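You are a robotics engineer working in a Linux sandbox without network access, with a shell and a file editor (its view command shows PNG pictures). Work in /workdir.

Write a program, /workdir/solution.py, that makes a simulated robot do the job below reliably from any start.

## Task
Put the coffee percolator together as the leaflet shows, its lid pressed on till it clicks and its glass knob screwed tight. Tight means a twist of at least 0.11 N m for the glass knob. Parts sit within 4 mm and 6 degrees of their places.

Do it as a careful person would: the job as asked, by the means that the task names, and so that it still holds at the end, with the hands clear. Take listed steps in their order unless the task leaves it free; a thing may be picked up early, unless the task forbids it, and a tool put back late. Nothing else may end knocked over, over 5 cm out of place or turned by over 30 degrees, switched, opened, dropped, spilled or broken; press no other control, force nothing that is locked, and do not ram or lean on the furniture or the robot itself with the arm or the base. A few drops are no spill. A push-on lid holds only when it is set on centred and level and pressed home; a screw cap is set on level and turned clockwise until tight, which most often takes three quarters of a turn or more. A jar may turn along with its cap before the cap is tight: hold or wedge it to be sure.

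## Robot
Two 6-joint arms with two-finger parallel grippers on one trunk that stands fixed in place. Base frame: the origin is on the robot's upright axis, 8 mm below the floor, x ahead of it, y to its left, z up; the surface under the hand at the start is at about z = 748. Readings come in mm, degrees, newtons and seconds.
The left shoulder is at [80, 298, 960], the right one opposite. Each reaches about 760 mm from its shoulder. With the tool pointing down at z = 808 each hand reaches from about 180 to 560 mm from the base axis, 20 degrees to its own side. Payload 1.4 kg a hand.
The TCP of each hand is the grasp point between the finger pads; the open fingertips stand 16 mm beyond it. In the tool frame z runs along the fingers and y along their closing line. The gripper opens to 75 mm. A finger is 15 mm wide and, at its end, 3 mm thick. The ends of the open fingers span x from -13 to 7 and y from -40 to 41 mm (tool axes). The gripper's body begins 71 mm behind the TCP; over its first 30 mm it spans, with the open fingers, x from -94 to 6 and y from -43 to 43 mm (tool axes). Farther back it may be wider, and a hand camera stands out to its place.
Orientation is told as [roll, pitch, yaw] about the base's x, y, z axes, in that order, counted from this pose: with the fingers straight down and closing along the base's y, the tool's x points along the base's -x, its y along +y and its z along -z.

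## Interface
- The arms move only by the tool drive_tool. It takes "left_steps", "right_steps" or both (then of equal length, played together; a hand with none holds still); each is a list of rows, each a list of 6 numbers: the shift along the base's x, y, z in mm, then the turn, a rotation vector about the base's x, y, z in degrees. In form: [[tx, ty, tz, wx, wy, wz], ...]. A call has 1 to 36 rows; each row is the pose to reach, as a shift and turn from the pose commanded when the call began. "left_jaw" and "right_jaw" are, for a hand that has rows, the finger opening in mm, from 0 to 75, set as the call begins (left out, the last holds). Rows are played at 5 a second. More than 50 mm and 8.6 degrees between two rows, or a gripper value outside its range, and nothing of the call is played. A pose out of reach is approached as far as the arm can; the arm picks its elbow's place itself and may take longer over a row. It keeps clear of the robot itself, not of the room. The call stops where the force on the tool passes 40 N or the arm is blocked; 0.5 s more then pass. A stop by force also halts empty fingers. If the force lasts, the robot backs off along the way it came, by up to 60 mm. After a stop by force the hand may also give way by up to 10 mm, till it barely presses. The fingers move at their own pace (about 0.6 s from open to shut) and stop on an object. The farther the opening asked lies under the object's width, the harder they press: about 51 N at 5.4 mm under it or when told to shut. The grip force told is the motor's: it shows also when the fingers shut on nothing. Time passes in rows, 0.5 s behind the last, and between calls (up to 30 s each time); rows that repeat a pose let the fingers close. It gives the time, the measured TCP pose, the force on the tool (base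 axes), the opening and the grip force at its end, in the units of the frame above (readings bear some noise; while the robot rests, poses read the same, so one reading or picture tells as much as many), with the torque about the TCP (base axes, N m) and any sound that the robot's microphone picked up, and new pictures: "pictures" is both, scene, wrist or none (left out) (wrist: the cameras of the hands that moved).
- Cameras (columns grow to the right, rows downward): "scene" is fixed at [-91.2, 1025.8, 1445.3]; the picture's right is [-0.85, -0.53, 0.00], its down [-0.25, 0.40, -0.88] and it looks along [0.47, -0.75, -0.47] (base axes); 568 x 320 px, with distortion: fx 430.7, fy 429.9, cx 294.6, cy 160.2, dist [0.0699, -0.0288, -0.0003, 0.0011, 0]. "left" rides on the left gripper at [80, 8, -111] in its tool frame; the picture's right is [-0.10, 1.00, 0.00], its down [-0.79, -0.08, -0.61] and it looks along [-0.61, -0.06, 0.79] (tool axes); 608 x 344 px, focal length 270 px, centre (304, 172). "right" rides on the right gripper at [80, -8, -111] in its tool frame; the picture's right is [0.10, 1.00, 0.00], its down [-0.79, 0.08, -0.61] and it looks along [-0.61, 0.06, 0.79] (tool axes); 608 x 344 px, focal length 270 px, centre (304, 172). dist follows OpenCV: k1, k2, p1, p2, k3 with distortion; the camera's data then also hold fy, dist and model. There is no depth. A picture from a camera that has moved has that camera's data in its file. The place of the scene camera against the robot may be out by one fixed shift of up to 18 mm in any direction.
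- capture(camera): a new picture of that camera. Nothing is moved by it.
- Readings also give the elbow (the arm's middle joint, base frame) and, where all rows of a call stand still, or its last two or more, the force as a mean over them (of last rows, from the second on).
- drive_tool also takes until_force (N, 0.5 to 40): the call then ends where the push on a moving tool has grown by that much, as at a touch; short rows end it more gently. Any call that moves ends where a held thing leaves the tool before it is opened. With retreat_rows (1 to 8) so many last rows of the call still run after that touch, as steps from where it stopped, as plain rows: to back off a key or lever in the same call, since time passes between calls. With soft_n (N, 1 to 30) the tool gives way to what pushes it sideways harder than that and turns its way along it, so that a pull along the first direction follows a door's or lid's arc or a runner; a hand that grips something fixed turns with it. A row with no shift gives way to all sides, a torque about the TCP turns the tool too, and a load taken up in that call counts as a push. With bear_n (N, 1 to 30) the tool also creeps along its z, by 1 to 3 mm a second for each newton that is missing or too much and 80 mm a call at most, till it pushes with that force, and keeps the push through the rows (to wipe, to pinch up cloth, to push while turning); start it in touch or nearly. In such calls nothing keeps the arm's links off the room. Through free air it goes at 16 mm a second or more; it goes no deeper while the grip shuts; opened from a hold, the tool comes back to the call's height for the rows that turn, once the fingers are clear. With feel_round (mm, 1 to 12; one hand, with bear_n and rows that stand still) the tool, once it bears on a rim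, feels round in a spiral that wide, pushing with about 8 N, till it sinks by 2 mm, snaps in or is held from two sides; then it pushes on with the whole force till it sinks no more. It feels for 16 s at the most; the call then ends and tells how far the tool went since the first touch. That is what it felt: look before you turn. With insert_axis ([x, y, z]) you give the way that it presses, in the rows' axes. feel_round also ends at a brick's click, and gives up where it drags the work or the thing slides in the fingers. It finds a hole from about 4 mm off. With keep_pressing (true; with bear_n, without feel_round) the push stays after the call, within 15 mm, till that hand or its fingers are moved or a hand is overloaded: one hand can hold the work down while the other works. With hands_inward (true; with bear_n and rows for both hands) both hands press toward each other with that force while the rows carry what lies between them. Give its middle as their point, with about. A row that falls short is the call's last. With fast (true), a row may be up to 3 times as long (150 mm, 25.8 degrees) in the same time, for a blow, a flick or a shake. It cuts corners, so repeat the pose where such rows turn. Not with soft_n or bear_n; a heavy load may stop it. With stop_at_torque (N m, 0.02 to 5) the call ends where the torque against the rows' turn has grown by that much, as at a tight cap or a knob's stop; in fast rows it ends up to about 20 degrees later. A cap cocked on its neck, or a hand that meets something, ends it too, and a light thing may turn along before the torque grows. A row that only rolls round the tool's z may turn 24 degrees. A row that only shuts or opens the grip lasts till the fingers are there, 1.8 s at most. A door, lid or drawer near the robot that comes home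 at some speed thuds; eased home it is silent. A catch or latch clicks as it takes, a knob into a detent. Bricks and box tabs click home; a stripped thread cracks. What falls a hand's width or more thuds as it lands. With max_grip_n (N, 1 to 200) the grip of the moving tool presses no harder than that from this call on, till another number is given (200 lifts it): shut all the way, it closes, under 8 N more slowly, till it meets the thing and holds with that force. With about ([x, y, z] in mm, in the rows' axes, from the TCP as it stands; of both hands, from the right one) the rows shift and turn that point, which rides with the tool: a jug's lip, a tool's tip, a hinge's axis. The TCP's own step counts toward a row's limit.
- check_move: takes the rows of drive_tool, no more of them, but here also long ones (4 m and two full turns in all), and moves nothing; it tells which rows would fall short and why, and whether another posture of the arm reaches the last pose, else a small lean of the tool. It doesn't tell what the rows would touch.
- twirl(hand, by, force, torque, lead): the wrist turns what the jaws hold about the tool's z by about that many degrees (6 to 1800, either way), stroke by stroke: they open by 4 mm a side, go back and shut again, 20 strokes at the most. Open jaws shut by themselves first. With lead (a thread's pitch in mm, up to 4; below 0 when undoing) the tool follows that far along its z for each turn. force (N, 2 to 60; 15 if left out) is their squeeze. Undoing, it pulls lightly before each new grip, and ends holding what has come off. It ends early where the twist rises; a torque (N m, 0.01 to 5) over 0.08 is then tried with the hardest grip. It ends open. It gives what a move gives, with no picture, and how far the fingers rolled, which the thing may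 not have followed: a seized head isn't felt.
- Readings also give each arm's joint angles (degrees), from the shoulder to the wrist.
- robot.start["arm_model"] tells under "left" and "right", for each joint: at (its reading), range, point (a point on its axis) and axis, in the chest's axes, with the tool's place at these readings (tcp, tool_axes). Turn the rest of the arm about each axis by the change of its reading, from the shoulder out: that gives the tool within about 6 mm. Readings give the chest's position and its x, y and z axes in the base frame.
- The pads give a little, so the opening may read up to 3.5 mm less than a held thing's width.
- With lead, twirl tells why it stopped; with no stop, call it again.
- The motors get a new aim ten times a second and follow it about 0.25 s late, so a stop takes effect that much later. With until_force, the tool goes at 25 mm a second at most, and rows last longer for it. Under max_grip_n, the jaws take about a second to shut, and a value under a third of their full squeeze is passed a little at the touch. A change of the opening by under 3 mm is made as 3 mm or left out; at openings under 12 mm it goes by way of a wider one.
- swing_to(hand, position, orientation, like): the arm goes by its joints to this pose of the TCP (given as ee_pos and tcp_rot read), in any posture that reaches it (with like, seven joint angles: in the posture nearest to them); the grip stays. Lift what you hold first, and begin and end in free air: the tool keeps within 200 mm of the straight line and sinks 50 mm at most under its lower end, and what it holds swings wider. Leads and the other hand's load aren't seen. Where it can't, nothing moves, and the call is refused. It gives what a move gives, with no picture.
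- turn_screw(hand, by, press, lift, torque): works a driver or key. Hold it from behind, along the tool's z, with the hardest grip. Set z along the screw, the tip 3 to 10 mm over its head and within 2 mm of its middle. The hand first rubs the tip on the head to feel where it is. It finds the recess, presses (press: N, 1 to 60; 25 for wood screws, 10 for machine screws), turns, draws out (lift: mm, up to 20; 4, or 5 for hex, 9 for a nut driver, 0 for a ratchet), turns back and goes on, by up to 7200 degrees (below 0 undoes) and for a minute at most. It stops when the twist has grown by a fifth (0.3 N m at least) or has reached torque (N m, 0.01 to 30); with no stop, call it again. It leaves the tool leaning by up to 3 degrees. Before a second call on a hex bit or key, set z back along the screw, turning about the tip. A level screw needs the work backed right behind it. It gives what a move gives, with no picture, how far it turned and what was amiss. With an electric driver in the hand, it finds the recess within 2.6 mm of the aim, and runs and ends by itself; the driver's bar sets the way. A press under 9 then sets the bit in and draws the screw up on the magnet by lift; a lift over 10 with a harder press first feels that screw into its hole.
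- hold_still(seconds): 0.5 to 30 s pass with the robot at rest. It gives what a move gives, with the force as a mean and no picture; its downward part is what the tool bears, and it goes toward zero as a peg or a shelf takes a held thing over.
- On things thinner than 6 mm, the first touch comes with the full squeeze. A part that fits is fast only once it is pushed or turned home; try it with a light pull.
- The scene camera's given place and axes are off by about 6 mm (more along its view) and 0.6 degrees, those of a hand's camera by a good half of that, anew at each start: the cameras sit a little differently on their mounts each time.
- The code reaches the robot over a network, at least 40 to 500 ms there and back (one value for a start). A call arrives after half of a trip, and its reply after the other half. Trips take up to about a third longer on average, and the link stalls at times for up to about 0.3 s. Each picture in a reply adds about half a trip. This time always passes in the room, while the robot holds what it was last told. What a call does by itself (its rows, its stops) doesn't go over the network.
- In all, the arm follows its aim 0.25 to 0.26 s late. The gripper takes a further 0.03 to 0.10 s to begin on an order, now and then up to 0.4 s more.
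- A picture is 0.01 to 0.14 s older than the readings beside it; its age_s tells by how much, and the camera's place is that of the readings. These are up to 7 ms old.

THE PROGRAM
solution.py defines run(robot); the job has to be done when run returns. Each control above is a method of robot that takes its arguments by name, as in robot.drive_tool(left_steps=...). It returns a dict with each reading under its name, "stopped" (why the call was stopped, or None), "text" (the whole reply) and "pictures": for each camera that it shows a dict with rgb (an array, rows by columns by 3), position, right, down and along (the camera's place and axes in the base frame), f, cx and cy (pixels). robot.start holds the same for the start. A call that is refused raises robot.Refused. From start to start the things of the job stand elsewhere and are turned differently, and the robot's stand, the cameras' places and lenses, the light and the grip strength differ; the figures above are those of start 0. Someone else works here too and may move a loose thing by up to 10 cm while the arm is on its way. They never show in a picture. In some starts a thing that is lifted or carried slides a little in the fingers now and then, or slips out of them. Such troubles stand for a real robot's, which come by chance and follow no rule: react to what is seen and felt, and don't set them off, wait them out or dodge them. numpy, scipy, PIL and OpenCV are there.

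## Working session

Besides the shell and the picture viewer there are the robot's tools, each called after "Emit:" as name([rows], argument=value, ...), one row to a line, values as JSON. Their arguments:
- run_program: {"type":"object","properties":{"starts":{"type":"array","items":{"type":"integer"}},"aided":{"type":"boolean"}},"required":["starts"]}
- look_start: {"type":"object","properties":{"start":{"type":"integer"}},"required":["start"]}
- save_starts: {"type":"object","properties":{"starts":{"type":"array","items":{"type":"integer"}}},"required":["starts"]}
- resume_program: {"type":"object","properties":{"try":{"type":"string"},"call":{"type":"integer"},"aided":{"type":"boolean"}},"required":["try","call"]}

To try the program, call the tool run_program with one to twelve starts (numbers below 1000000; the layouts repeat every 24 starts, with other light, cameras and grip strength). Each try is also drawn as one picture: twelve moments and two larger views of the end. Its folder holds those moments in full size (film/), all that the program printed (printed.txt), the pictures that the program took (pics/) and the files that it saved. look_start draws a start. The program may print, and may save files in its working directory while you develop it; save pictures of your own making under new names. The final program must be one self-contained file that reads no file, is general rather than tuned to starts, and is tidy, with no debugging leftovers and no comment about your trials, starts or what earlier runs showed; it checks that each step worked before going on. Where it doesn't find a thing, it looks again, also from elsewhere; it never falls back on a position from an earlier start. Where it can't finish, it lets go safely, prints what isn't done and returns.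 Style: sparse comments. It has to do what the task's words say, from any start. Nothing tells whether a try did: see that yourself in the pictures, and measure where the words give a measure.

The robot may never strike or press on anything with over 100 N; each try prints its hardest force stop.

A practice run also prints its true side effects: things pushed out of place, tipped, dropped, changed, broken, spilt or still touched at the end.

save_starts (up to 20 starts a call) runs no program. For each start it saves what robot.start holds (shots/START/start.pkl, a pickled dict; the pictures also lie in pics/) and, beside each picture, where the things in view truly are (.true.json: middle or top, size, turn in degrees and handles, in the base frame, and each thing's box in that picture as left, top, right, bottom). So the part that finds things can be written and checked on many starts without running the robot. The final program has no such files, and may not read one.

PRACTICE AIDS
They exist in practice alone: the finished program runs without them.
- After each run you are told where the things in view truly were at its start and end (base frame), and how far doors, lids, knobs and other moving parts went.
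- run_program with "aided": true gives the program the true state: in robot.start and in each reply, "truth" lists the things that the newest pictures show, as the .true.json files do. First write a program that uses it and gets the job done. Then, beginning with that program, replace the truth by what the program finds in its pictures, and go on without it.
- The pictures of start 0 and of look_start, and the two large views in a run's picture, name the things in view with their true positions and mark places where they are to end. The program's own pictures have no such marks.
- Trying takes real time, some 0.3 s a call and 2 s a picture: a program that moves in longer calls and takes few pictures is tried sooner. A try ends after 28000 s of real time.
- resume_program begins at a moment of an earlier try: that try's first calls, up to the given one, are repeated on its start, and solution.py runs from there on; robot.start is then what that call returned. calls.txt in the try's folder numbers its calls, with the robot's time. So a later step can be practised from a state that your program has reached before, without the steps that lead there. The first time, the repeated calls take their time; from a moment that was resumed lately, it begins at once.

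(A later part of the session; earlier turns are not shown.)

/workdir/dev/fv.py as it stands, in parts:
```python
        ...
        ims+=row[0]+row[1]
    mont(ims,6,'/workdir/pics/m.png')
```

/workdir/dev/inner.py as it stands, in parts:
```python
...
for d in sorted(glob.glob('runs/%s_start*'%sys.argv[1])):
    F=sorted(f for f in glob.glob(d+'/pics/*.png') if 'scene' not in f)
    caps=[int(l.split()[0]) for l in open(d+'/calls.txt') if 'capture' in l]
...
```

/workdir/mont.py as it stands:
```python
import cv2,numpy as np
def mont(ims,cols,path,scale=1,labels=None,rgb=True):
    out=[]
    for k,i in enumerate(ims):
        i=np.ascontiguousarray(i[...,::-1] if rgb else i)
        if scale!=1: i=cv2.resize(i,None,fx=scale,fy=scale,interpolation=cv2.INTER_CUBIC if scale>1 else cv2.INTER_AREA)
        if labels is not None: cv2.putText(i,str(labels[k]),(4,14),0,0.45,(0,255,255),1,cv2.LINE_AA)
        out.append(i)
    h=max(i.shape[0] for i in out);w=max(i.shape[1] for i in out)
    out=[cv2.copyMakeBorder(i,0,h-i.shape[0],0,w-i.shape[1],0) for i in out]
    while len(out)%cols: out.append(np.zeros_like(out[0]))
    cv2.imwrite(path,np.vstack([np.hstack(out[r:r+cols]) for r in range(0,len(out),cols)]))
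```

View /workdir/pics/inner.png

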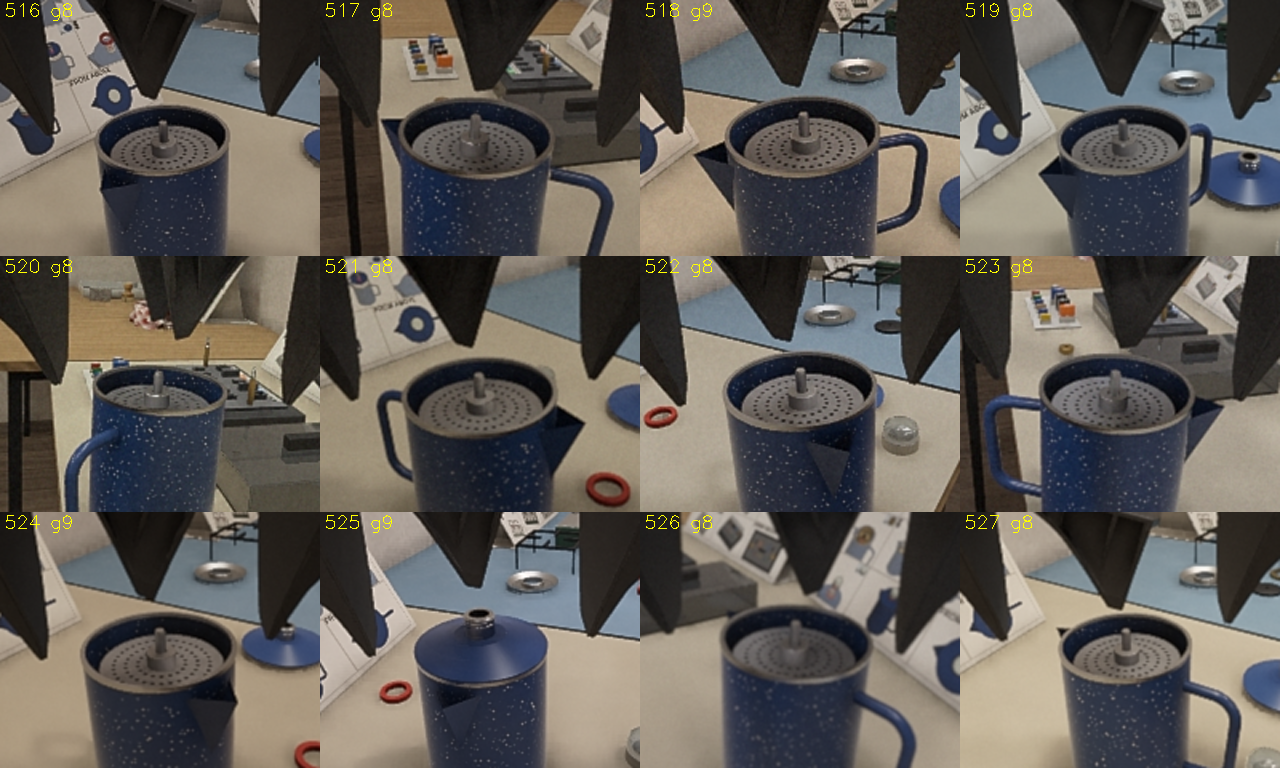

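Emit:
run_program(starts=[528,529,530,531,532,533,534,535,536,537,538,539])

```text
start 528: the program ran to its end; ended at 835 s after 500 calls; force stops 0; side effects: none; picture: runs/066_start528/film.png
truly, at the start (base frame, mm): percolator pot middle [516.0, 197.0, 816.0], turned 87.0 degrees; pump stem middle [650.0, 265.0, 820.0], turned -135.0 degrees; stem spring middle [445.0, 356.0, 751.0], turned 36.0 degrees; coffee basket middle [665.0, -7.0, 761.0], turned 87.0 degrees; mesh filter middle [353.0, 350.0, 758.0], turned -1.0 degrees; spreader plate middle [641.0, -140.0, 748.0], turned 65.0 degrees; seal ring middle [449.0, -15.0, 745.0], turned -97.0 degrees; percolator lid middle [466.0, -188.0, 760.0], turned 129.0 degrees; glass knob middle [376.0, -59.0, 757.0], turned -144.0 degrees; rubber grommet middle [449.0, -403.0, 748.0], turned -86.0 degrees; rubber grommet middle [453.0, -455.0, 748.0], turned -86.0 degrees; burner thumb nut middle [458.0, -512.0, 747.0], turned -86.0 degrees; large burner cap middle [533.0, -386.0, 745.0], turned -86.0 degrees; cover thumb nut middle [356.0, 511.0, 747.0], turned -86.0 degrees; large flame ring middle [535.0, -475.0, 746.0], turned -86.0 degrees; panel cover middle [535.0, 469.0, 773.0], turned 4.0 degrees
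truly, at the end (base frame, mm): percolator pot middle [360.0, 85.0, 816.0], turned 70.0 degrees; spreader plate middle [354.0, 73.0, 878.0], turned 102.0 degrees; seal ring middle [355.0, 73.0, 907.0], turned -86.0 degrees; percolator lid middle [356.0, 73.0, 902.0], turned 162.0 degrees; glass knob middle [446.0, -56.0, 762.0], turned 1.0 degrees; rubber grommet middle [449.0, -403.0, 748.0], turned -86.0 degrees; rubber grommet middle [453.0, -455.0, 748.0], turned -86.0 degrees; burner thumb nut middle [458.0, -512.0, 747.0], turned -86.0 degrees; panel cover middle [535.0, 469.0, 773.0], turned 4.0 degrees; large burner cap middle [533.0, -386.0, 745.0], turned -86.0 degrees; large flame ring middle [535.0, -475.0, 746.0], turned -86.0 degrees; large burner head middle [542.0, -563.0, 752.0], turned -86.0 degrees
Setback: the filter is not where it was
Setback: stopped in row 6 (right hand): the held thing left the tool; the commanded pose is now the measured one
Setback: the knob is not where it was
Setback: the knob is not to be seen in its place
Setback: the knob is not to be seen in its place
Setback: the knob is not to be seen in its place
Not fitted: knob

start 529: the program ran to its end; ended at 356 s after 165 calls; force stops 0; side effects: none; picture: runs/066_start529/film.png
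truly, at the start (base frame, mm): percolator pot middle [769.0, -2.0, 824.0], turned -77.0 degrees; pump stem middle [619.0, -36.0, 827.0], turned 141.0 degrees; stem spring middle [527.0, 46.0, 759.0], turned 149.0 degrees; coffee basket middle [663.0, 171.0, 769.0], turned 166.0 degrees; mesh filter middle [516.0, 173.0, 766.0], turned 157.0 degrees; spreader plate middle [774.0, -216.0, 756.0], turned 90.0 degrees; seal ring middle [581.0, 63.0, 753.0], turned 121.0 degrees; percolator lid middle [596.0, -254.0, 768.0], turned -169.0 degrees; glass knob middle [517.0, -43.0, 765.0], turned -9.0 degrees; rubber grommet middle [585.0, -527.0, 755.0], turned -88.0 degrees; rubber grommet middle [587.0, -579.0, 755.0], turned -88.0 degrees
truly, at the end (base frame, mm): percolator pot middle [769.0, -2.0, 824.0], turned -77.0 degrees; pump stem middle [499.0, -188.0, 827.0], turned 129.0 degrees; stem spring middle [527.0, 46.0, 759.0], turned 149.0 degrees; coffee basket middle [663.0, 171.0, 769.0], turned 166.0 degrees; mesh filter middle [516.0, 173.0, 766.0], turned 157.0 degrees; spreader plate middle [774.0, -216.0, 756.0], turned 90.0 degrees; seal ring middle [581.0, 63.0, 753.0], turned 121.0 degrees; percolator lid middle [596.0, -254.0, 768.0], turned -169.0 degrees; glass knob middle [517.0, -43.0, 765.0], turned -9.0 degrees; cover thumb nut middle [524.0, 390.0, 755.0], turned -88.0 degrees; cover thumb nut middle [521.0, 465.0, 755.0], turned -88.0 degrees; rubber grommet middle [585.0, -527.0, 755.0], turned -88.0 degrees
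Setback: the stem is out of reach
Setback: the stem is out of reach
Setback: the stem is out of reach
Setback: the stem is out of reach
Setback: the stem is out of reach
Not fitted: stem, spring, basket, filter, plate, lid, seal ring, knob

start 530: the program ran to its end; ended at 922 s after 601 calls; force stops 0; side effects: none; picture: runs/066_start530/film.png
truly, at the start (base frame, mm): percolator pot middle [490.0, -73.0, 809.0], turned 9.0 degrees; pump stem middle [556.0, 93.0, 813.0], turned -23.0 degrees; stem spring middle [288.0, -274.0, 744.0], turned -76.0 degrees; coffee basket middle [357.0, 196.0, 754.0], turned -12.0 degrees; mesh filter middle [329.0, 7.0, 751.0], turned -176.0 degrees; spreader plate middle [541.0, -206.0, 741.0], turned -85.0 degrees; seal ring middle [379.0, 96.0, 738.0], turned -93.0 degrees; percolator lid middle [396.0, -226.0, 753.0], turned -83.0 degrees; glass knob middle [351.0, -99.0, 750.0], turned 10.0 degrees; rubber grommet middle [378.0, -533.0, 741.0], turned -87.0 degrees; cover thumb nut middle [311.0, 384.0, 740.0], turned -87.0 degrees; large burner cap middle [462.0, -518.0, 738.0], turned -87.0 degrees; panel cover middle [489.0, 337.0, 766.0], turned 3.0 degrees; rubber grommet middle [380.0, -585.0, 741.0], turned -87.0 degrees
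truly, at the end (base frame, mm): percolator pot middle [479.0, -21.0, 809.0], turned 4.0 degrees; seal ring middle [467.0, -23.0, 900.0], turned -92.0 degrees; percolator lid middle [466.0, -22.0, 895.0], turned -86.0 degrees; glass knob middle [466.0, -22.0, 920.0], turned -31.0 degrees; cover thumb nut middle [311.0, 384.0, 740.0], turned -87.0 degrees; cover thumb nut middle [308.0, 459.0, 740.0], turned -87.0 degrees; panel cover middle [489.0, 337.0, 766.0], turned 3.0 degrees; rubber grommet middle [378.0, -533.0, 741.0], turned -87.0 degrees; large burner cap middle [462.0, -518.0, 738.0], turned -87.0 degrees; rubber grommet middle [380.0, -585.0, 741.0], turned -87.0 degrees; fuse panel middle [474.0, 556.0, 785.0], turned -87.0 degrees; spares holder middle [304.0, 659.0, 743.0], turned -87.0 degrees; burner thumb nut middle [383.0, -641.0, 740.0], turned -87.0 degrees; large flame ring middle [462.0, -607.0, 739.0], turned -87.0 degrees; drip bowl middle [587.0, -507.0, 740.0], turned -87.0 degrees
Setback: stopped in row 6 (left hand): the held thing left the tool; the commanded pose is now the measured one
Setback: stopped in row 9 (right hand): the held thing left the tool; the commanded pose is now the measured one
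The percolator is assembled.

start 531: the program ran to its end; ended at 670 s after 450 calls; force stops 0; side effects: none; picture: runs/066_start531/film.png
truly, at the start (base frame, mm): percolator pot middle [571.0, -86.0, 816.0], turned 28.0 degrees; pump stem middle [691.0, 80.0, 819.0], turned -103.0 degrees; stem spring middle [428.0, -134.0, 751.0], turned -141.0 degrees; coffee basket middle [440.0, 206.0, 761.0], turned -12.0 degrees; mesh filter middle [410.0, 43.0, 757.0], turned -174.0 degrees; spreader plate middle [689.0, -275.0, 748.0], turned 55.0 degrees; seal ring middle [396.0, -187.0, 745.0], turned -6.0 degrees; percolator lid middle [503.0, -284.0, 760.0], turned 112.0 degrees; glass knob middle [507.0, 98.0, 756.0], turned -95.0 degrees; cover thumb nut middle [466.0, 354.0, 747.0], turned -94.0 degrees
truly, at the end (base frame, mm): percolator pot middle [506.0, -26.0, 816.0], turned 16.0 degrees; seal ring middle [494.0, -30.0, 907.0], turned 17.0 degrees; percolator lid middle [494.0, -29.0, 902.0], turned 134.0 degrees; glass knob middle [494.0, -29.0, 926.0], turned -118.0 degrees; cover thumb nut middle [466.0, 354.0, 747.0], turned -94.0 degrees; cover thumb nut middle [472.0, 429.0, 747.0], turned -94.0 degrees; rubber grommet middle [420.0, -563.0, 747.0], turned -94.0 degrees; rubber grommet middle [416.0, -615.0, 747.0], turned -94.0 degrees; large burner cap middle [506.0, -559.0, 745.0], turned -94.0 degrees; panel cover middle [636.0, 286.0, 772.0], turned -4.0 degrees; burner thumb nut middle [412.0, -672.0, 747.0], turned -94.0 degrees; spares holder middle [493.0, 628.0, 750.0], turned -94.0 degrees
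The percolator is assembled.

start 532: the program ran to its end; ended at 929 s after 535 calls; force stops 0; side effects: none; picture: runs/066_start532/film.png
truly, at the start (base frame, mm): percolator pot middle [600.0, -39.0, 814.0], turned -154.0 degrees; pump stem middle [729.0, 110.0, 818.0], turned -126.0 degrees; stem spring middle [427.0, -214.0, 749.0], turned -80.0 degrees; coffee basket middle [583.0, 153.0, 759.0], turned 9.0 degrees; mesh filter middle [444.0, 175.0, 756.0], turned 130.0 degrees; spreader plate middle [682.0, -278.0, 746.0], turned -119.0 degrees; seal ring middle [397.0, -26.0, 743.0], turned -120.0 degrees; percolator lid middle [465.0, -325.0, 758.0], turned 106.0 degrees; glass knob middle [405.0, -97.0, 755.0], turned 106.0 degrees
truly, at the end (base frame, mm): percolator pot middle [440.0, 57.0, 814.0], turned 168.0 degrees; spreader plate middle [452.0, 55.0, 876.0], turned -82.0 degrees; seal ring middle [452.0, 54.0, 905.0], turned -135.0 degrees; percolator lid middle [453.0, 54.0, 900.0], turned 131.0 degrees; glass knob middle [453.0, 54.0, 925.0], turned 97.0 degrees; cover thumb nut middle [469.0, 393.0, 745.0], turned -96.0 degrees; rubber grommet middle [403.0, -523.0, 746.0], turned -96.0 degrees; cover thumb nut middle [476.0, 468.0, 745.0], turned -96.0 degrees; rubber grommet middle [397.0, -575.0, 746.0], turned -96.0 degrees; large burner cap middle [488.0, -521.0, 743.0], turned -96.0 degrees; burner thumb nut middle [392.0, -632.0, 745.0], turned -96.0 degrees; large flame ring middle [474.0, -609.0, 744.0], turned -96.0 degrees; panel cover middle [638.0, 321.0, 771.0], turned -6.0 degrees
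Setback: the pot is not where it was
Setback: stopped in row 4 (right hand): the held thing left the tool; the commanded pose is now the measured one
The percolator is assembled.

start 533: the program ran to its end; ended at 650 s after 358 calls; force stops 0; side effects: none; picture: runs/066_start533/film.png
truly, at the start (base frame, mm): percolator pot middle [573.0, -47.0, 808.0], turned 37.0 degrees; pump stem middle [547.0, 273.0, 811.0], turned -159.0 degrees; stem spring middle [323.0, 93.0, 743.0], turned -59.0 degrees; coffee basket middle [501.0, 98.0, 753.0], turned 172.0 degrees; mesh filter middle [386.0, 186.0, 749.0], turned 131.0 degrees; spreader plate middle [760.0, 47.0, 740.0], turned -151.0 degrees; seal ring middle [694.0, 125.0, 737.0], turned 134.0 degrees; percolator lid middle [714.0, -133.0, 752.0], turned 121.0 degrees; glass knob middle [630.0, -269.0, 748.0], turned -105.0 degrees; fuse panel middle [227.0, 498.0, 784.0], turned -49.0 degrees; panel cover middle [374.0, 334.0, 764.0], turned 41.0 degrees; cover thumb nut middle [156.0, 319.0, 739.0], turned -49.0 degrees; cover thumb nut middle [205.0, 262.0, 739.0], turned -49.0 degrees; leaflet middle [439.0, 679.0, 865.0], turned -49.0 degrees; spares holder middle [30.0, 474.0, 742.0], turned -49.0 degrees
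truly, at the end (base frame, mm): percolator pot middle [457.0, -24.0, 808.0], turned 27.0 degrees; pump stem middle [444.0, -29.0, 815.0], turned 160.0 degrees; coffee basket middle [443.0, -28.0, 843.0], turned 144.0 degrees; mesh filter middle [443.0, -28.0, 842.0], turned 115.0 degrees; spreader plate middle [782.0, -7.0, 740.0], turned -151.0 degrees; seal ring middle [694.0, 125.0, 737.0], turned 134.0 degrees; percolator lid middle [714.0, -133.0, 752.0], turned 121.0 degrees; glass knob middle [630.0, -269.0, 748.0], turned -105.0 degrees; panel cover middle [374.0, 334.0, 764.0], turned 41.0 degrees; cover thumb nut middle [205.0, 262.0, 739.0], turned -49.0 degrees; cover thumb nut middle [156.0, 319.0, 739.0], turned -49.0 degrees; fuse panel middle [227.0, 498.0, 784.0], turned -49.0 degrees; spares holder middle [30.0, 474.0, 742.0], turned -49.0 degrees; leaflet middle [439.0, 679.0, 865.0], turned -49.0 degrees
Setback: the plate is not where it was
Setback: the plate is out of reach
Setback: the plate is out of reach
Setback: the plate is out of reach
Setback: the plate is out of reach
Not fitted: plate, lid, seal ring, knob

start 534: the program ran to its end; ended at 2257 s after 1529 calls; force stops 0; side effects: none; picture: runs/066_start534/film.png
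truly, at the start (base frame, mm): percolator pot middle [573.0, -56.0, 817.0], turned -19.0 degrees; pump stem middle [678.0, 258.0, 821.0], turned -94.0 degrees; stem spring middle [421.0, 62.0, 752.0], turned -62.0 degrees; coffee basket middle [517.0, 212.0, 762.0], turned -161.0 degrees; mesh filter middle [378.0, 289.0, 759.0], turned 158.0 degrees; spreader plate middle [579.0, -211.0, 749.0], turned -87.0 degrees; seal ring middle [548.0, 88.0, 746.0], turned 54.0 degrees; percolator lid middle [388.0, -205.0, 761.0], turned 4.0 degrees; glass knob middle [316.0, 11.0, 758.0], turned -161.0 degrees; rubber grommet middle [400.0, -476.0, 749.0], turned -90.0 degrees; cover thumb nut middle [382.0, 442.0, 748.0], turned -90.0 degrees; cover thumb nut middle [383.0, 517.0, 748.0], turned -90.0 degrees; rubber grommet middle [400.0, -528.0, 749.0], turned -90.0 degrees; burner thumb nut middle [400.0, -585.0, 748.0], turned -90.0 degrees; large burner cap middle [486.0, -466.0, 746.0], turned -90.0 degrees; large flame ring middle [480.0, -555.0, 747.0], turned -90.0 degrees
truly, at the end (base frame, mm): percolator pot middle [421.0, -56.0, 817.0], turned -102.0 degrees; seal ring middle [424.0, -43.0, 908.0], turned -168.0 degrees; percolator lid middle [423.0, -43.0, 903.0], turned -66.0 degrees; glass knob middle [423.0, -43.0, 931.0], turned -142.0 degrees; cover thumb nut middle [382.0, 442.0, 748.0], turned -90.0 degrees; rubber grommet middle [400.0, -476.0, 749.0], turned -90.0 degrees; cover thumb nut middle [383.0, 517.0, 748.0], turned -90.0 degrees; rubber grommet middle [400.0, -528.0, 749.0], turned -90.0 degrees; large burner cap middle [486.0, -466.0, 746.0], turned -90.0 degrees; panel cover middle [557.0, 386.0, 774.0], turned 0.0 degrees;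 burner thumb nut middle [400.0, -585.0, 748.0], turned -90.0 degrees; large flame ring middle [480.0, -555.0, 747.0], turned -90.0 degrees; large burner head middle [479.0, -643.0, 753.0], turned -90.0 degrees; drip bowl middle [611.0, -462.0, 748.0], turned -90.0 degrees; fuse panel middle [553.0, 606.0, 793.0], turned -90.0 degrees
Setback: stopped in row 5 (left hand): the held thing left the tool; the commanded pose is now the measured one
Setback: the knob is not to be seen in its place
Setback: the knob is not to be seen in its place
Setback: the knob does not get tight
Setback: the knob does not get tight
The percolator is assembled.

start 535: the program ran to its end; ended at 1165 s after 688 calls; force stops 0; side effects: none; picture: runs/066_start535/film.png
truly, at the start (base frame, mm): percolator pot middle [559.0, 49.0, 816.0], turned 4.0 degrees; pump stem middle [628.0, 299.0, 820.0], turned -54.0 degrees; stem spring middle [349.0, 106.0, 751.0], turned -129.0 degrees; coffee basket middle [505.0, 238.0, 762.0], turned 117.0 degrees; mesh filter middle [357.0, 322.0, 758.0], turned 77.0 degrees; spreader plate middle [638.0, -91.0, 748.0], turned -84.0 degrees; seal ring middle [298.0, 199.0, 745.0], turned -98.0 degrees; percolator lid middle [483.0, -127.0, 760.0], turned 117.0 degrees; glass knob middle [391.0, 41.0, 757.0], turned 84.0 degrees; cover thumb nut middle [366.0, 496.0, 747.0], turned -87.0 degrees; panel cover middle [544.0, 451.0, 773.0], turned 3.0 degrees; cover thumb nut middle [362.0, 571.0, 747.0], turned -87.0 degrees
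truly, at the end (base frame, mm): percolator pot middle [519.0, 77.0, 816.0], turned -35.0 degrees; seal ring middle [508.0, 85.0, 908.0], turned -75.0 degrees; percolator lid middle [508.0, 85.0, 903.0], turned 122.0 degrees; glass knob middle [508.0, 85.0, 927.0], turned 88.0 degrees; cover thumb nut middle [366.0, 496.0, 747.0], turned -87.0 degrees; rubber grommet middle [444.0, -420.0, 748.0], turned -87.0 degrees; rubber grommet middle [447.0, -472.0, 748.0], turned -87.0 degrees; cover thumb nut middle [362.0, 571.0, 747.0], turned -87.0 degrees; burner thumb nut middle [450.0, -529.0, 747.0], turned -87.0 degrees; panel cover middle [544.0, 451.0, 773.0], turned 3.0 degrees; large burner cap middle [528.0, -404.0, 745.0], turned -87.0 degrees; large flame ring middle [528.0, -493.0, 746.0], turned -87.0 degrees; large burner head middle [533.0, -581.0, 752.0], turned -87.0 degrees
Setback: stopped in row 10 (left hand): the held thing left the tool; the commanded pose is now the measured one
Setback: stopped in row 12 (left hand): the held thing left the tool; the commanded pose is now the measured one
The percolator is assembled.

start 536: the program ran to its end; ended at 958 s after 477 calls; force stops 0; side effects: none; picture: runs/066_start536/film.png
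truly, at the start (base frame, mm): percolator pot middle [548.0, -235.0, 823.0], turned -37.0 degrees; pump stem middle [743.0, -98.0, 827.0], turned 102.0 degrees; stem spring middle [621.0, -155.0, 758.0], turned -46.0 degrees; coffee basket middle [577.0, -4.0, 768.0], turned -130.0 degrees; mesh filter middle [460.0, 63.0, 765.0], turned -165.0 degrees; spreader plate middle [430.0, -355.0, 755.0], turned -153.0 degrees; seal ring middle [311.0, -75.0, 752.0], turned 108.0 degrees; percolator lid middle [238.0, -321.0, 767.0], turned 34.0 degrees; glass knob middle [415.0, -20.0, 764.0], turned -43.0 degrees; large burner cap middle [139.0, -492.0, 752.0], turned -133.0 degrees
truly, at the end (base frame, mm): percolator pot middle [421.0, -170.0, 823.0], turned -43.0 degrees; seal ring middle [412.0, -162.0, 914.0], turned 52.0 degrees; percolator lid middle [412.0, -161.0, 909.0], turned 93.0 degrees; glass knob middle [412.0, -161.0, 934.0], turned -57.0 degrees; large burner cap middle [139.0, -492.0, 752.0], turned -133.0 degrees; drip bowl middle [234.0, -574.0, 754.0], turned -133.0 degrees; pan support middle [132.0, -683.0, 780.0], turned -133.0 degrees
Setback: the pot is not where it was
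The percolator is assembled.

start 537: the program ran to its end; ended at 906 s after 558 calls; force stops 0; side effects: none; picture: runs/066_start537/film.png
truly, at the start (base frame, mm): percolator pot middle [608.0, -211.0, 816.0], turned -156.0 degrees; pump stem middle [503.0, -21.0, 819.0], turned -20.0 degrees; stem spring middle [747.0, -94.0, 751.0], turned 93.0 degrees; coffee basket middle [350.0, -233.0, 761.0], turned -106.0 degrees; mesh filter middle [380.0, -32.0, 757.0], turned -87.0 degrees; spreader plate middle [630.0, -377.0, 748.0], turned 84.0 degrees; seal ring middle [451.0, -149.0, 745.0], turned 1.0 degrees; percolator lid middle [404.0, -461.0, 760.0], turned 166.0 degrees; glass knob middle [359.0, -331.0, 756.0], turned -108.0 degrees; cover thumb nut middle [405.0, 197.0, 747.0], turned -92.0 degrees; cover thumb nut middle [408.0, 272.0, 747.0], turned -92.0 degrees; panel cover middle [579.0, 136.0, 772.0], turned -2.0 degrees
truly, at the end (base frame, mm): percolator pot middle [365.0, 67.0, 816.0], turned -139.0 degrees; seal ring middle [375.0, 75.0, 907.0], turned 12.0 degrees; percolator lid middle [375.0, 75.0, 902.0], turned -130.0 degrees; glass knob middle [375.0, 75.0, 926.0], turned -45.0 degrees; cover thumb nut middle [405.0, 197.0, 747.0], turned -92.0 degrees; fuse panel middle [581.0, 356.0, 792.0], turned -92.0 degrees; panel cover middle [579.0, 136.0, 772.0], turned -2.0 degrees
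Setback: a pose was not reached
The percolator is assembled.

start 538: the program ran to its end; ended at 693 s after 448 calls; force stops 0; side effects: none; picture: runs/066_start538/film.png
truly, at the start (base frame, mm): percolator pot middle [534.0, 40.0, 808.0], turned 99.0 degrees; pump stem middle [670.0, 37.0, 811.0], turned -23.0 degrees; stem spring middle [409.0, 131.0, 743.0], turned -167.0 degrees; coffee basket middle [472.0, 245.0, 753.0], turned -76.0 degrees; mesh filter middle [346.0, 296.0, 749.0], turned -156.0 degrees; spreader plate middle [629.0, -115.0, 740.0], turned -89.0 degrees; seal ring middle [397.0, 51.0, 737.0], turned 153.0 degrees; percolator lid middle [479.0, -168.0, 752.0], turned 140.0 degrees; glass knob middle [355.0, 146.0, 748.0], turned 91.0 degrees; rubber grommet middle [488.0, -458.0, 739.0], turned -83.0 degrees; rubber grommet middle [493.0, -510.0, 739.0], turned -83.0 degrees; cover thumb nut middle [358.0, 451.0, 739.0], turned -83.0 degrees; panel cover middle [538.0, 417.0, 764.0], turned 7.0 degrees; burner thumb nut middle [500.0, -567.0, 739.0], turned -83.0 degrees; large burner cap middle [571.0, -438.0, 737.0], turned -83.0 degrees; cover thumb nut middle [349.0, 526.0, 739.0], turned -83.0 degrees
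truly, at the end (base frame, mm): percolator pot middle [395.0, -52.0, 808.0], turned 36.0 degrees; seal ring middle [385.0, -60.0, 899.0], turned 126.0 degrees; percolator lid middle [385.0, -60.0, 894.0], turned 144.0 degrees; glass knob middle [385.0, -60.0, 918.0], turned 56.0 degrees; rubber grommet middle [488.0, -458.0, 739.0], turned -83.0 degrees; panel cover middle [538.0, 417.0, 764.0], turned 7.0 degrees; rubber grommet middle [493.0, -510.0, 739.0], turned -83.0 degrees; large burner cap middle [571.0, -438.0, 737.0], turned -83.0 degrees; burner thumb nut middle [500.0, -567.0, 739.0], turned -83.0 degrees; large flame ring middle [576.0, -527.0, 737.0], turned -83.0 degrees
The percolator is assembled.

start 539: the program ran to its end; ended at 885 s after 585 calls; force stops 0; side effects: none; picture: runs/066_start539/film.png
truly, at the start (base frame, mm): percolator pot middle [641.0, -52.0, 810.0], turned 171.0 degrees; pump stem middle [451.0, -34.0, 813.0], turned 65.0 degrees; stem spring middle [751.0, 122.0, 745.0], turned 68.0 degrees; coffee basket middle [581.0, 98.0, 755.0], turned -108.0 degrees; mesh filter middle [427.0, 157.0, 751.0], turned 27.0 degrees; spreader plate middle [716.0, -212.0, 742.0], turned 127.0 degrees; seal ring middle [571.0, -241.0, 739.0], turned -107.0 degrees; percolator lid middle [425.0, -230.0, 754.0], turned 88.0 degrees; glass knob middle [438.0, -123.0, 750.0], turned 77.0 degrees; rubber grommet middle [478.0, -575.0, 741.0], turned -88.0 degrees; rubber grommet middle [479.0, -626.0, 741.0], turned -88.0 degrees; burner thumb nut middle [481.0, -683.0, 741.0], turned -88.0 degrees; cover thumb nut middle [422.0, 343.0, 741.0], turned -88.0 degrees; large burner cap middle [562.0, -561.0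, 739.0], turned -88.0 degrees; large flame ring middle [560.0, -650.0, 739.0], turned -88.0 degrees
truly, at the end (base frame, mm): percolator pot middle [554.0, -82.0, 810.0], turned 143.0 degrees; seal ring middle [564.0, -90.0, 901.0], turned -97.0 degrees; percolator lid middle [565.0, -90.0, 896.0], turned 91.0 degrees; glass knob middle [565.0, -90.0, 920.0], turned 63.0 degrees; panel cover middle [599.0, 294.0, 766.0], turned 2.0 degrees; rubber grommet middle [478.0, -575.0, 741.0], turned -88.0 degrees; fuse panel middle [586.0, 513.0, 785.0], turned -88.0 degrees; rubber grommet middle [479.0, -626.0, 741.0], turned -88.0 degrees; large burner cap middle [562.0, -561.0, 739.0], turned -88.0 degrees
The percolator is assembled.
```

```bash
cd /workdir; grep -n capture runs/066_start534/calls.txt | awk '{printf "%s:%s ",$1,$2}' | sed 's/[0-9]*:\([0-9]*\):/\1@/g' | cut -c1-5000
```

```text
6@7.7 8@10.4 10@12.8 12@15.5 14@18.2 16@21.4 18@23.6 20@26.3 22@28.6 24@31.4 26@34.1 28@37.2 30@60.6 33@64.5 42@83.3 44@87.4 54@98.1 60@115.1 61@115.2 63@119.6 64@119.7 80@144.8 81@145.0 84@151.6 90@158.6 92@159.9 97@172.1 98@172.2 101@175.6 102@175.7 107@180.2 108@180.3 110@182.6 111@182.7 120@201.6 121@201.8 135@222.4 136@222.5 138@226.9 142@231.8 152@248.6 154@251.3 156@253.7 158@256.5 160@259.2 162@262.4 164@264.4 166@267.1 168@269.5 170@272.2 172@275.0 174@278.1 178@292.6 179@292.7 181@297.1 184@300.8 190@315.9 191@316.1 204@329.3 205@329.4 207@330.8 208@330.9 210@333.1 211@333.2 220@351.8 221@352.0 223@356.7 227@361.3 233@376.8 234@377.0 237@380.2 238@380.4 242@383.8 243@383.9 246@386.3 247@386.4 249@388.6 250@388.8 258@397.1 259@397.3 261@398.7 262@398.8 264@401.1 265@401.3 274@419.8 275@419.9 277@423.9 288@436.0 293@446.3 294@446.5 301@453.8 302@454.0 316@468.2 317@468.4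 322@473.1 323@473.2 336@485.7 337@485.8 350@498.3 351@498.5 366@515.0 367@515.2 375@527.5 376@527.6 378@531.4 383@537.0 389@552.4 390@552.5 404@567.2 405@567.4 417@579.0 418@579.2 430@598.4 431@598.6 434@605.8 440@612.6 445@625.1 446@625.2 449@628.6 450@628.8 452@630.1 453@630.3 455@632.4 456@632.6 464@649.1 465@649.3 468@656.9 471@660.8 478@667.0 483@678.9 484@679.0 498@693.6 499@693.8 513@708.1 514@708.2 527@720.9 528@721.0 542@735.0 543@735.1 550@741.5 551@741.6 567@760.5 568@760.6 573@770.5 574@770.7 579@783.7 581@786.6 583@788.9 585@791.7 587@794.4 589@797.8 591@799.8 593@802.6 595@805.0 597@807.7 599@810.6 601@813.8 605@834.9 606@835.0 623@855.0 624@855.2 629@865.2 630@865.3 635@878.9 637@882.0 639@884.4 641@887.1 643@889.8 645@893.6 647@895.5 649@898.6 651@900.9 653@903.7 655@906.4 657@910.2 661@934.2 662@934.4 668@943.5 669@943.6 676@957.5 677@957.6 700@992.8 701@992.9 725@1030.4 726@1030.6 750@1068.6 751@1068.8 775@1106.0 776@1106.2 793@1136.1 794@1136.2 817@1172.4 818@1172.5 842@1210.0 843@1210.1 867@1247.2 868@1247.3 892@1285.7 893@1285.8 916@1322.7 917@1322.9 941@1360.5 942@1360.6 965@1395.9 966@1396.0 987@1428.7 989@1431.1 991@1433.4 993@1436.2 995@1438.9 997@1441.8 999@1443.8 1001@1446.1 1003@1448.5 1005@1451.2 1007@1453.9 1009@1456.9 1013@1479.5 1014@1479.7 1031@1500.4 1032@1500.5 1039@1514.0 1040@1514.1 1056@1542.2 1057@1542.3 1068@1565.2 1069@1565.4 1093@1603.1 1094@1603.2 1117@1638.8 1118@1638.9 1137@1670.2 1138@1670.3 1162@1707.7 1163@1707.9 1187@1745.7 1188@1745.8 1211@1781.4 1212@1781.5 1235@1816.9 1236@1817.1 1265@1861.4 1266@1861.6 1290@1898.6 1291@1898.8 1312@1931.9 1313@1932.0 1334@1964.5 1336@1967.4 1338@1969.8 1340@1972.5 1342@1975.2 1344@1978.6 1346@1980.5 1348@1983.5 1350@1985.8 1352@1988.6 1354@1991.3 1356@1994.9 1360@2017.1 1361@2017.2 1370@2029.3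 1371@2029.4 1376@2039.3 1377@2039.4 1397@2069.7 1398@2069.8 1417@2098.5 1418@2098.7 1437@2126.7 1438@2126.8 1457@2155.2 1458@2155.4 1478@2185.7 1479@2185.9 1500@2214.9 1501@2215.1 1526@2249.8 1527@2249.9 
```

View /workdir/runs/066_start534/film.png

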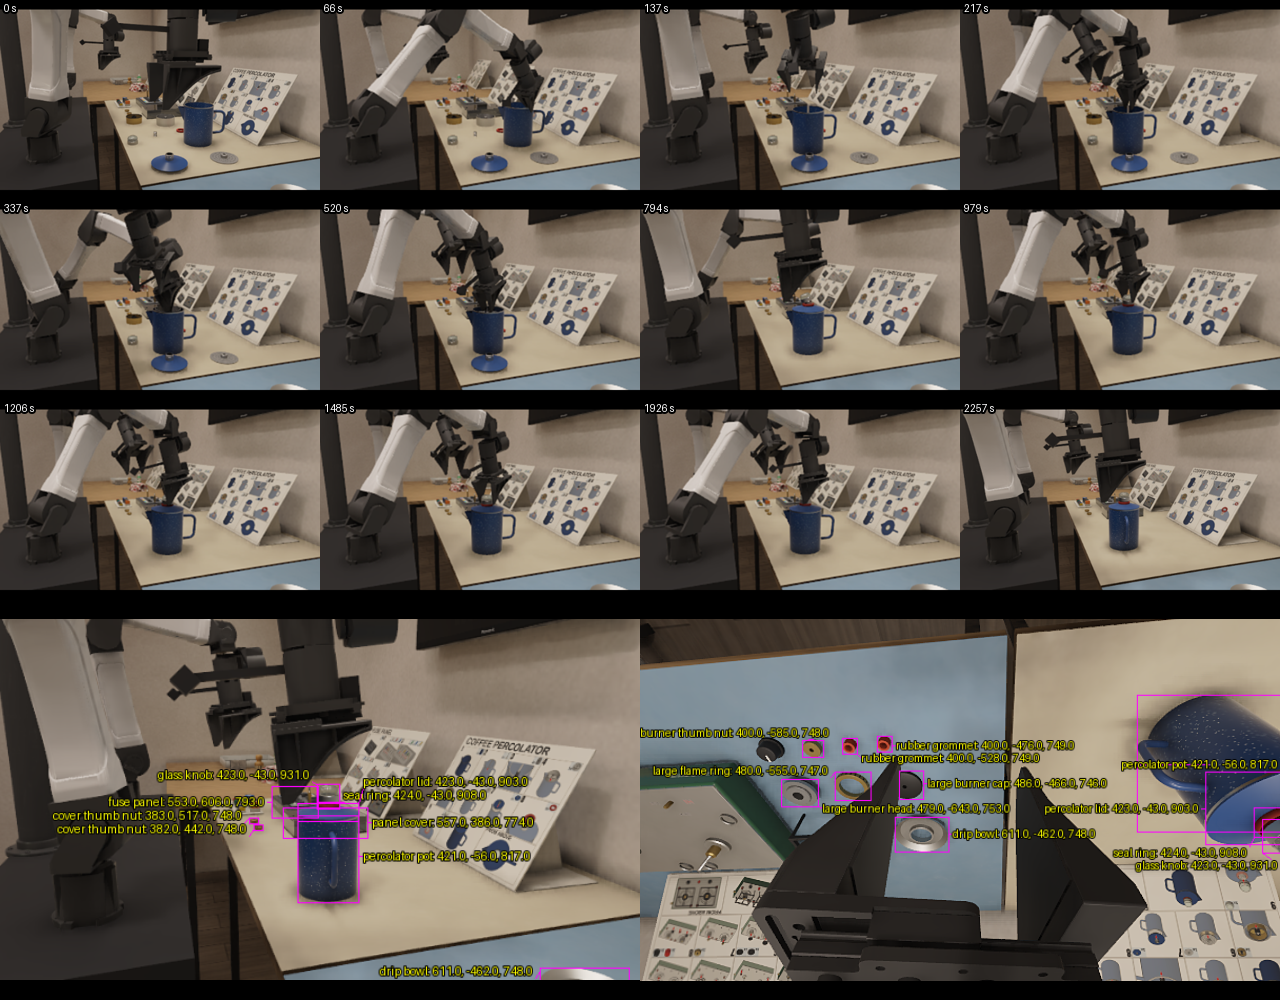

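```bash
cd /workdir && ls runs/066_start534/pics/*.png | sed 's/.*\///' | tr '\n' ' ' | cut -c1500-3200; cat > dev/pm.py <<'E'
import glob,sys,cv2,numpy as np
d='runs/'+sys.argv[1];mode=sys.argv[2];tiles=[]
for n in sys.argv[3:]:
    f=[f for f in glob.glob(d+'/pics/*.png') if int(f.split('/')[-1].split('_')[0])==int(n)]
    if not f: print('no',n);continue
    im=cv2.imread(f[0])[::-1,::-1];h,w=im.shape[:2]
    if mode=='c': im=cv2.resize(im[h//2-90:h//2+70,w//2-100:w//2+100],None,fx=1.6,fy=1.6,interpolation=cv2.INTER_CUBIC)
    im=im.copy();cv2.putText(im,f[0].split('/')[-1][:-4],(4,16),0,.6,(0,255,255),1);tiles.append(im)
k=4 if mode=='c' else 2
while len(tiles)%k: tiles.append(0*tiles[0])
cv2.imwrite('pics/m.png',np.vstack([np.hstack(tiles[i:i+k]) for i in range(0,len(tiles),k)]))
E
cat dev/lib.py | head -60
```

```text
486_left.png 1505_right.png 1506_left.png 1526_right.png 1527_left.png 1547_right.png 1548_left.png 1569_right.png 1570_left.png 1596_right.png 1597_left.png 161_right.png 162_left.png 164_left.png 169_left.png 180_left.png 182_left.png 184_left.png 187_left.png 189_left.png 191_left.png 193_right.png 195_right.png 197_right.png 200_right.png 202_right.png 204_right.png 209_right.png 210_left.png 212_left.png 215_left.png 222_left.png 223_right.png 237_left.png 238_right.png 240_left.png 241_right.png 243_left.png 244_right.png 254_right.png 255_left.png 258_left.png 262_left.png 269_left.png 270_right.png 273_left.png 274_right.png 278_left.png 279_right.png 282_left.png 283_right.png 285_left.png 286_right.png 295_left.png 296_right.png 298_left.png 299_right.png 301_left.png 302_right.png 312_right.png 313_left.png 315_right.png 326_right.png 332_right.png 333_left.png 340_right.png 341_left.png 356_right.png 357_left.png 362_right.png 363_left.png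 376_right.png 377_left.png 391_right.png 392_left.png 407_right.png 408_left.png 417_right.png 418_left.png 420_right.png 425_right.png 432_right.png 433_left.png 447_right.png 448_left.png 461_right.png 462_left.png 474_right.png 475_left.png 478_left.png 485_left.png 490_left.png 491_right.png 494_left.png 495_right.png 497_left.png 498_right.png 500_left.png 501_right.png 510_right.png 511_left.png 514_right.png 517_right.png 524_right.png 530_right.png 531_left.png 545_right.png 546_left.png 560_right.png 561_left.png 575_right.png 576_left.png 590_right.png 591_left.png 598_right.png 599_left.png 616_right.png 617_left.png 622_right.png 623_left.png 628_left.png 630_left.png 632_left.png 634_left.png 637_left.png 639_lef
import os
os.environ['OPENBLAS_NUM_THREADS']='1'
import glob,pickle,sys,time
sys.path.insert(0,'/workdir')
from mont import mont
for _f in sorted(glob.glob('/workdir/mod/*.py')): exec(compile(open(_f).read(),_f,'exec'))
cv2.setNumThreads(1)
np.set_printoptions(precision=2,suppress=True,linewidth=190)
NAMES={'percolator pot':POT,'pump stem':STEM,'stem spring':SPRING,'coffee basket':BASKET,'mesh filter':FILTER,'spreader plate':PLATE,'percolator lid':LID,'seal ring':RING,'glass knob':KNOB}
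def truths(replies):
    T={}
    for r in replies:
        for t in r.get('truth') or []:
            if t['name'] in NAMES:
                s=NAMES[t['name']];T[s]=pose(np.r_[t['centre'][:2],t['foot_top_z'][0]]-direction(t['yaw'])*12*(s is POT),(0,0,t['yaw']))
    return T
def draw(v,things,scale=1,gamma=1):
    im=cv2.resize((255*(v.rgb/255)**gamma).astype('u1'),None,fx=scale,fy=scale,interpolation=cv2.INTER_CUBIC)
    for t in things:
        Z=inv(v.X)@t.X;eye=inv(Z)[:3,3];P,_=t.shape.edges(eye,4*norm(eye)/v.f/scale**.5);x=apply(Z,P);uv=v.project(x);ok=v.clear[v.index(uv)]&(x[:,2]>20)
        for o in things:
            if o is not t: I=inv(o.X)@t.X;ok&=~o.shape.hides(apply(I,P),apply(I,eye))
        for q in (uv[ok]+.5)*scale-.5: cv2.circle(im,tuple(np.round(q*4).astype(int)),2,(0,255,0),-1,cv2.LINE_AA,2)
    return im
def log(*a): pass
def say(*a): print(*[round(float(x),2) if isinstance(x,float) else x for x in a])
def load(run):
    f=open(sorted(glob.glob(f'/workdir/runs/{run}/log.pkl'))[-1],'rb');L=[]
    try:
        while 1: L.append(pickle.load(f))
    except (EOFError,pickle.UnpicklingError): return L
def views_of(run):
    V=[]
    L=[l for l in load(run) if l[0]=='view']
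    first={h:[l for l in L if l[1]==h][0][2] for h in('left','right')}
    for l in L:
        A=[Limb(h,first[h]) for h in('left','right')]
        for a,s in zip(A,l[3]): a.errors,a.mount,a.table_tint=s
        k=l[1]=='right';v=View(l[2],A[k],A[1-k]);v.table=l[4];v.reply=l[2];v.clock=l[2]['clock']
        v.T={NAMES[t['name']]:t for t in l[2].get('truth') or [] if t['name'] in NAMES};V.append(v)
    return V
def tfoot(t,s): return np.r_[t['centre'][:2],t['foot_top_z'][0]]-direction(t['yaw'])*13*(s is POT)
def rzmap(pairs,R,Z0,Z1,step=.25,arc=100,scale=3):
    rs=np.arange(1,R,step);zs=np.arange(Z1,Z0,-step);M=np.zeros((len(zs),len(rs)));N=M+1e-9
    for v,t in pairs:
        Z=inv(v.X)@t.X;eye=inv(Z)[:3,3]
        gx,gy=(cv2.Sobel(v.image,-1,*o,scale=1/8)/v.light[...,None] for o in((1,0),(0,1)))
        for a in bearing(eye)+np.linspace(-arc,arc,41):
            P=rs[None,:,None]*direction(a)+zs[:,None,None]*UP
            uv=v.project(apply(Z,P));n=unit(v.project(apply(Z,P+.1*direction(a+90)))-uv)
            g=[cv2.remap(x,uv.astype('f4'),None,cv2.INTER_CUBIC) for x in(gx,gy)]
            e=norm(g[0]*n[...,1:]-g[1]*n[...,:1],axis=2)-1.5*norm(g[0]*n[...,:1]+g[1]*n[...,1:],axis=2)
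            ok=v.clear[v.index(uv)];M+=np.sign(e)*np.sqrt(abs(e))*ok;N=N+ok
    M=M/(N+5);im=cv2.applyColorMap((np.clip(M/M.max(),0,1)**1.5*255).astype('u1'),cv2.COLORMAP_INFERNO)[...,::-1]
    im=np.ascontiguousarray(cv2.resize(im,None,fx=scale,fy=scale));k=scale/step
    for z in range(int(Z0//5+1)*5,int(Z1),5): cv2.putText(im,str(z),(6,int((Z1-z)*k)+4),0,.35,(255,255,255));cv2.line(im,(0,int((Z1-z)*k)),(5,int((Z1-z)*k)),(255,255,255))
    for r in range(5,int(R),5): cv2.putText(im,str(r),(int((r-1)*k)-5,16),0,.35,(255,255,255));cv2.line(im,(int((r-1)*k),0),(int((r-1)*k),5),(255,255,255))
    cv2.polylines(im,[np.array([((r-1)*k+1,(Z1-z)*k+1) for r,z in pairs[0][1].shape.profile]).astype('i4')],True,(0,255,255))
    return im
def pot_in(v,closed=False,cover=()):
```

```bash
cd /workdir && ls runs/066_start534/pics/*.png | sed 's/.*\///;s/_.*//' | sort -n | awk '$1>655' | tr '\n' ' '; python3 dev/pm.py 066_start534 c 514 524 530 531 545 546 560 561 590 591 598 599 616 617 622 623
```

```text
656 674 675 680 681 686 689 691 693 695 697 699 701 703 705 707 709 714 715 721 722 729 730 754 755 779 780 805 806 831 832 849 850 874 875 900 901 925 926 951 952 975 976 1001 1002 1025 1026 1048 1050 1052 1054 1056 1058 1060 1062 1064 1066 1068 1070 1074 1075 1093 1094 1101 1102 1118 1119 1131 1132 1156 1157 1180 1181 1201 1202 1226 1227 1252 1253 1276 1277 1300 1301 1331 1332 1356 1357 1379 1380 1401 1403 1405 1407 1409 1411 1413 1415 1417 1419 1421 1423 1427 1428 1438 1439 1444 1445 1465 1466 1485 1486 1505 1506 1526 1527 1547 1548 1569 1570 1596 1597 
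```

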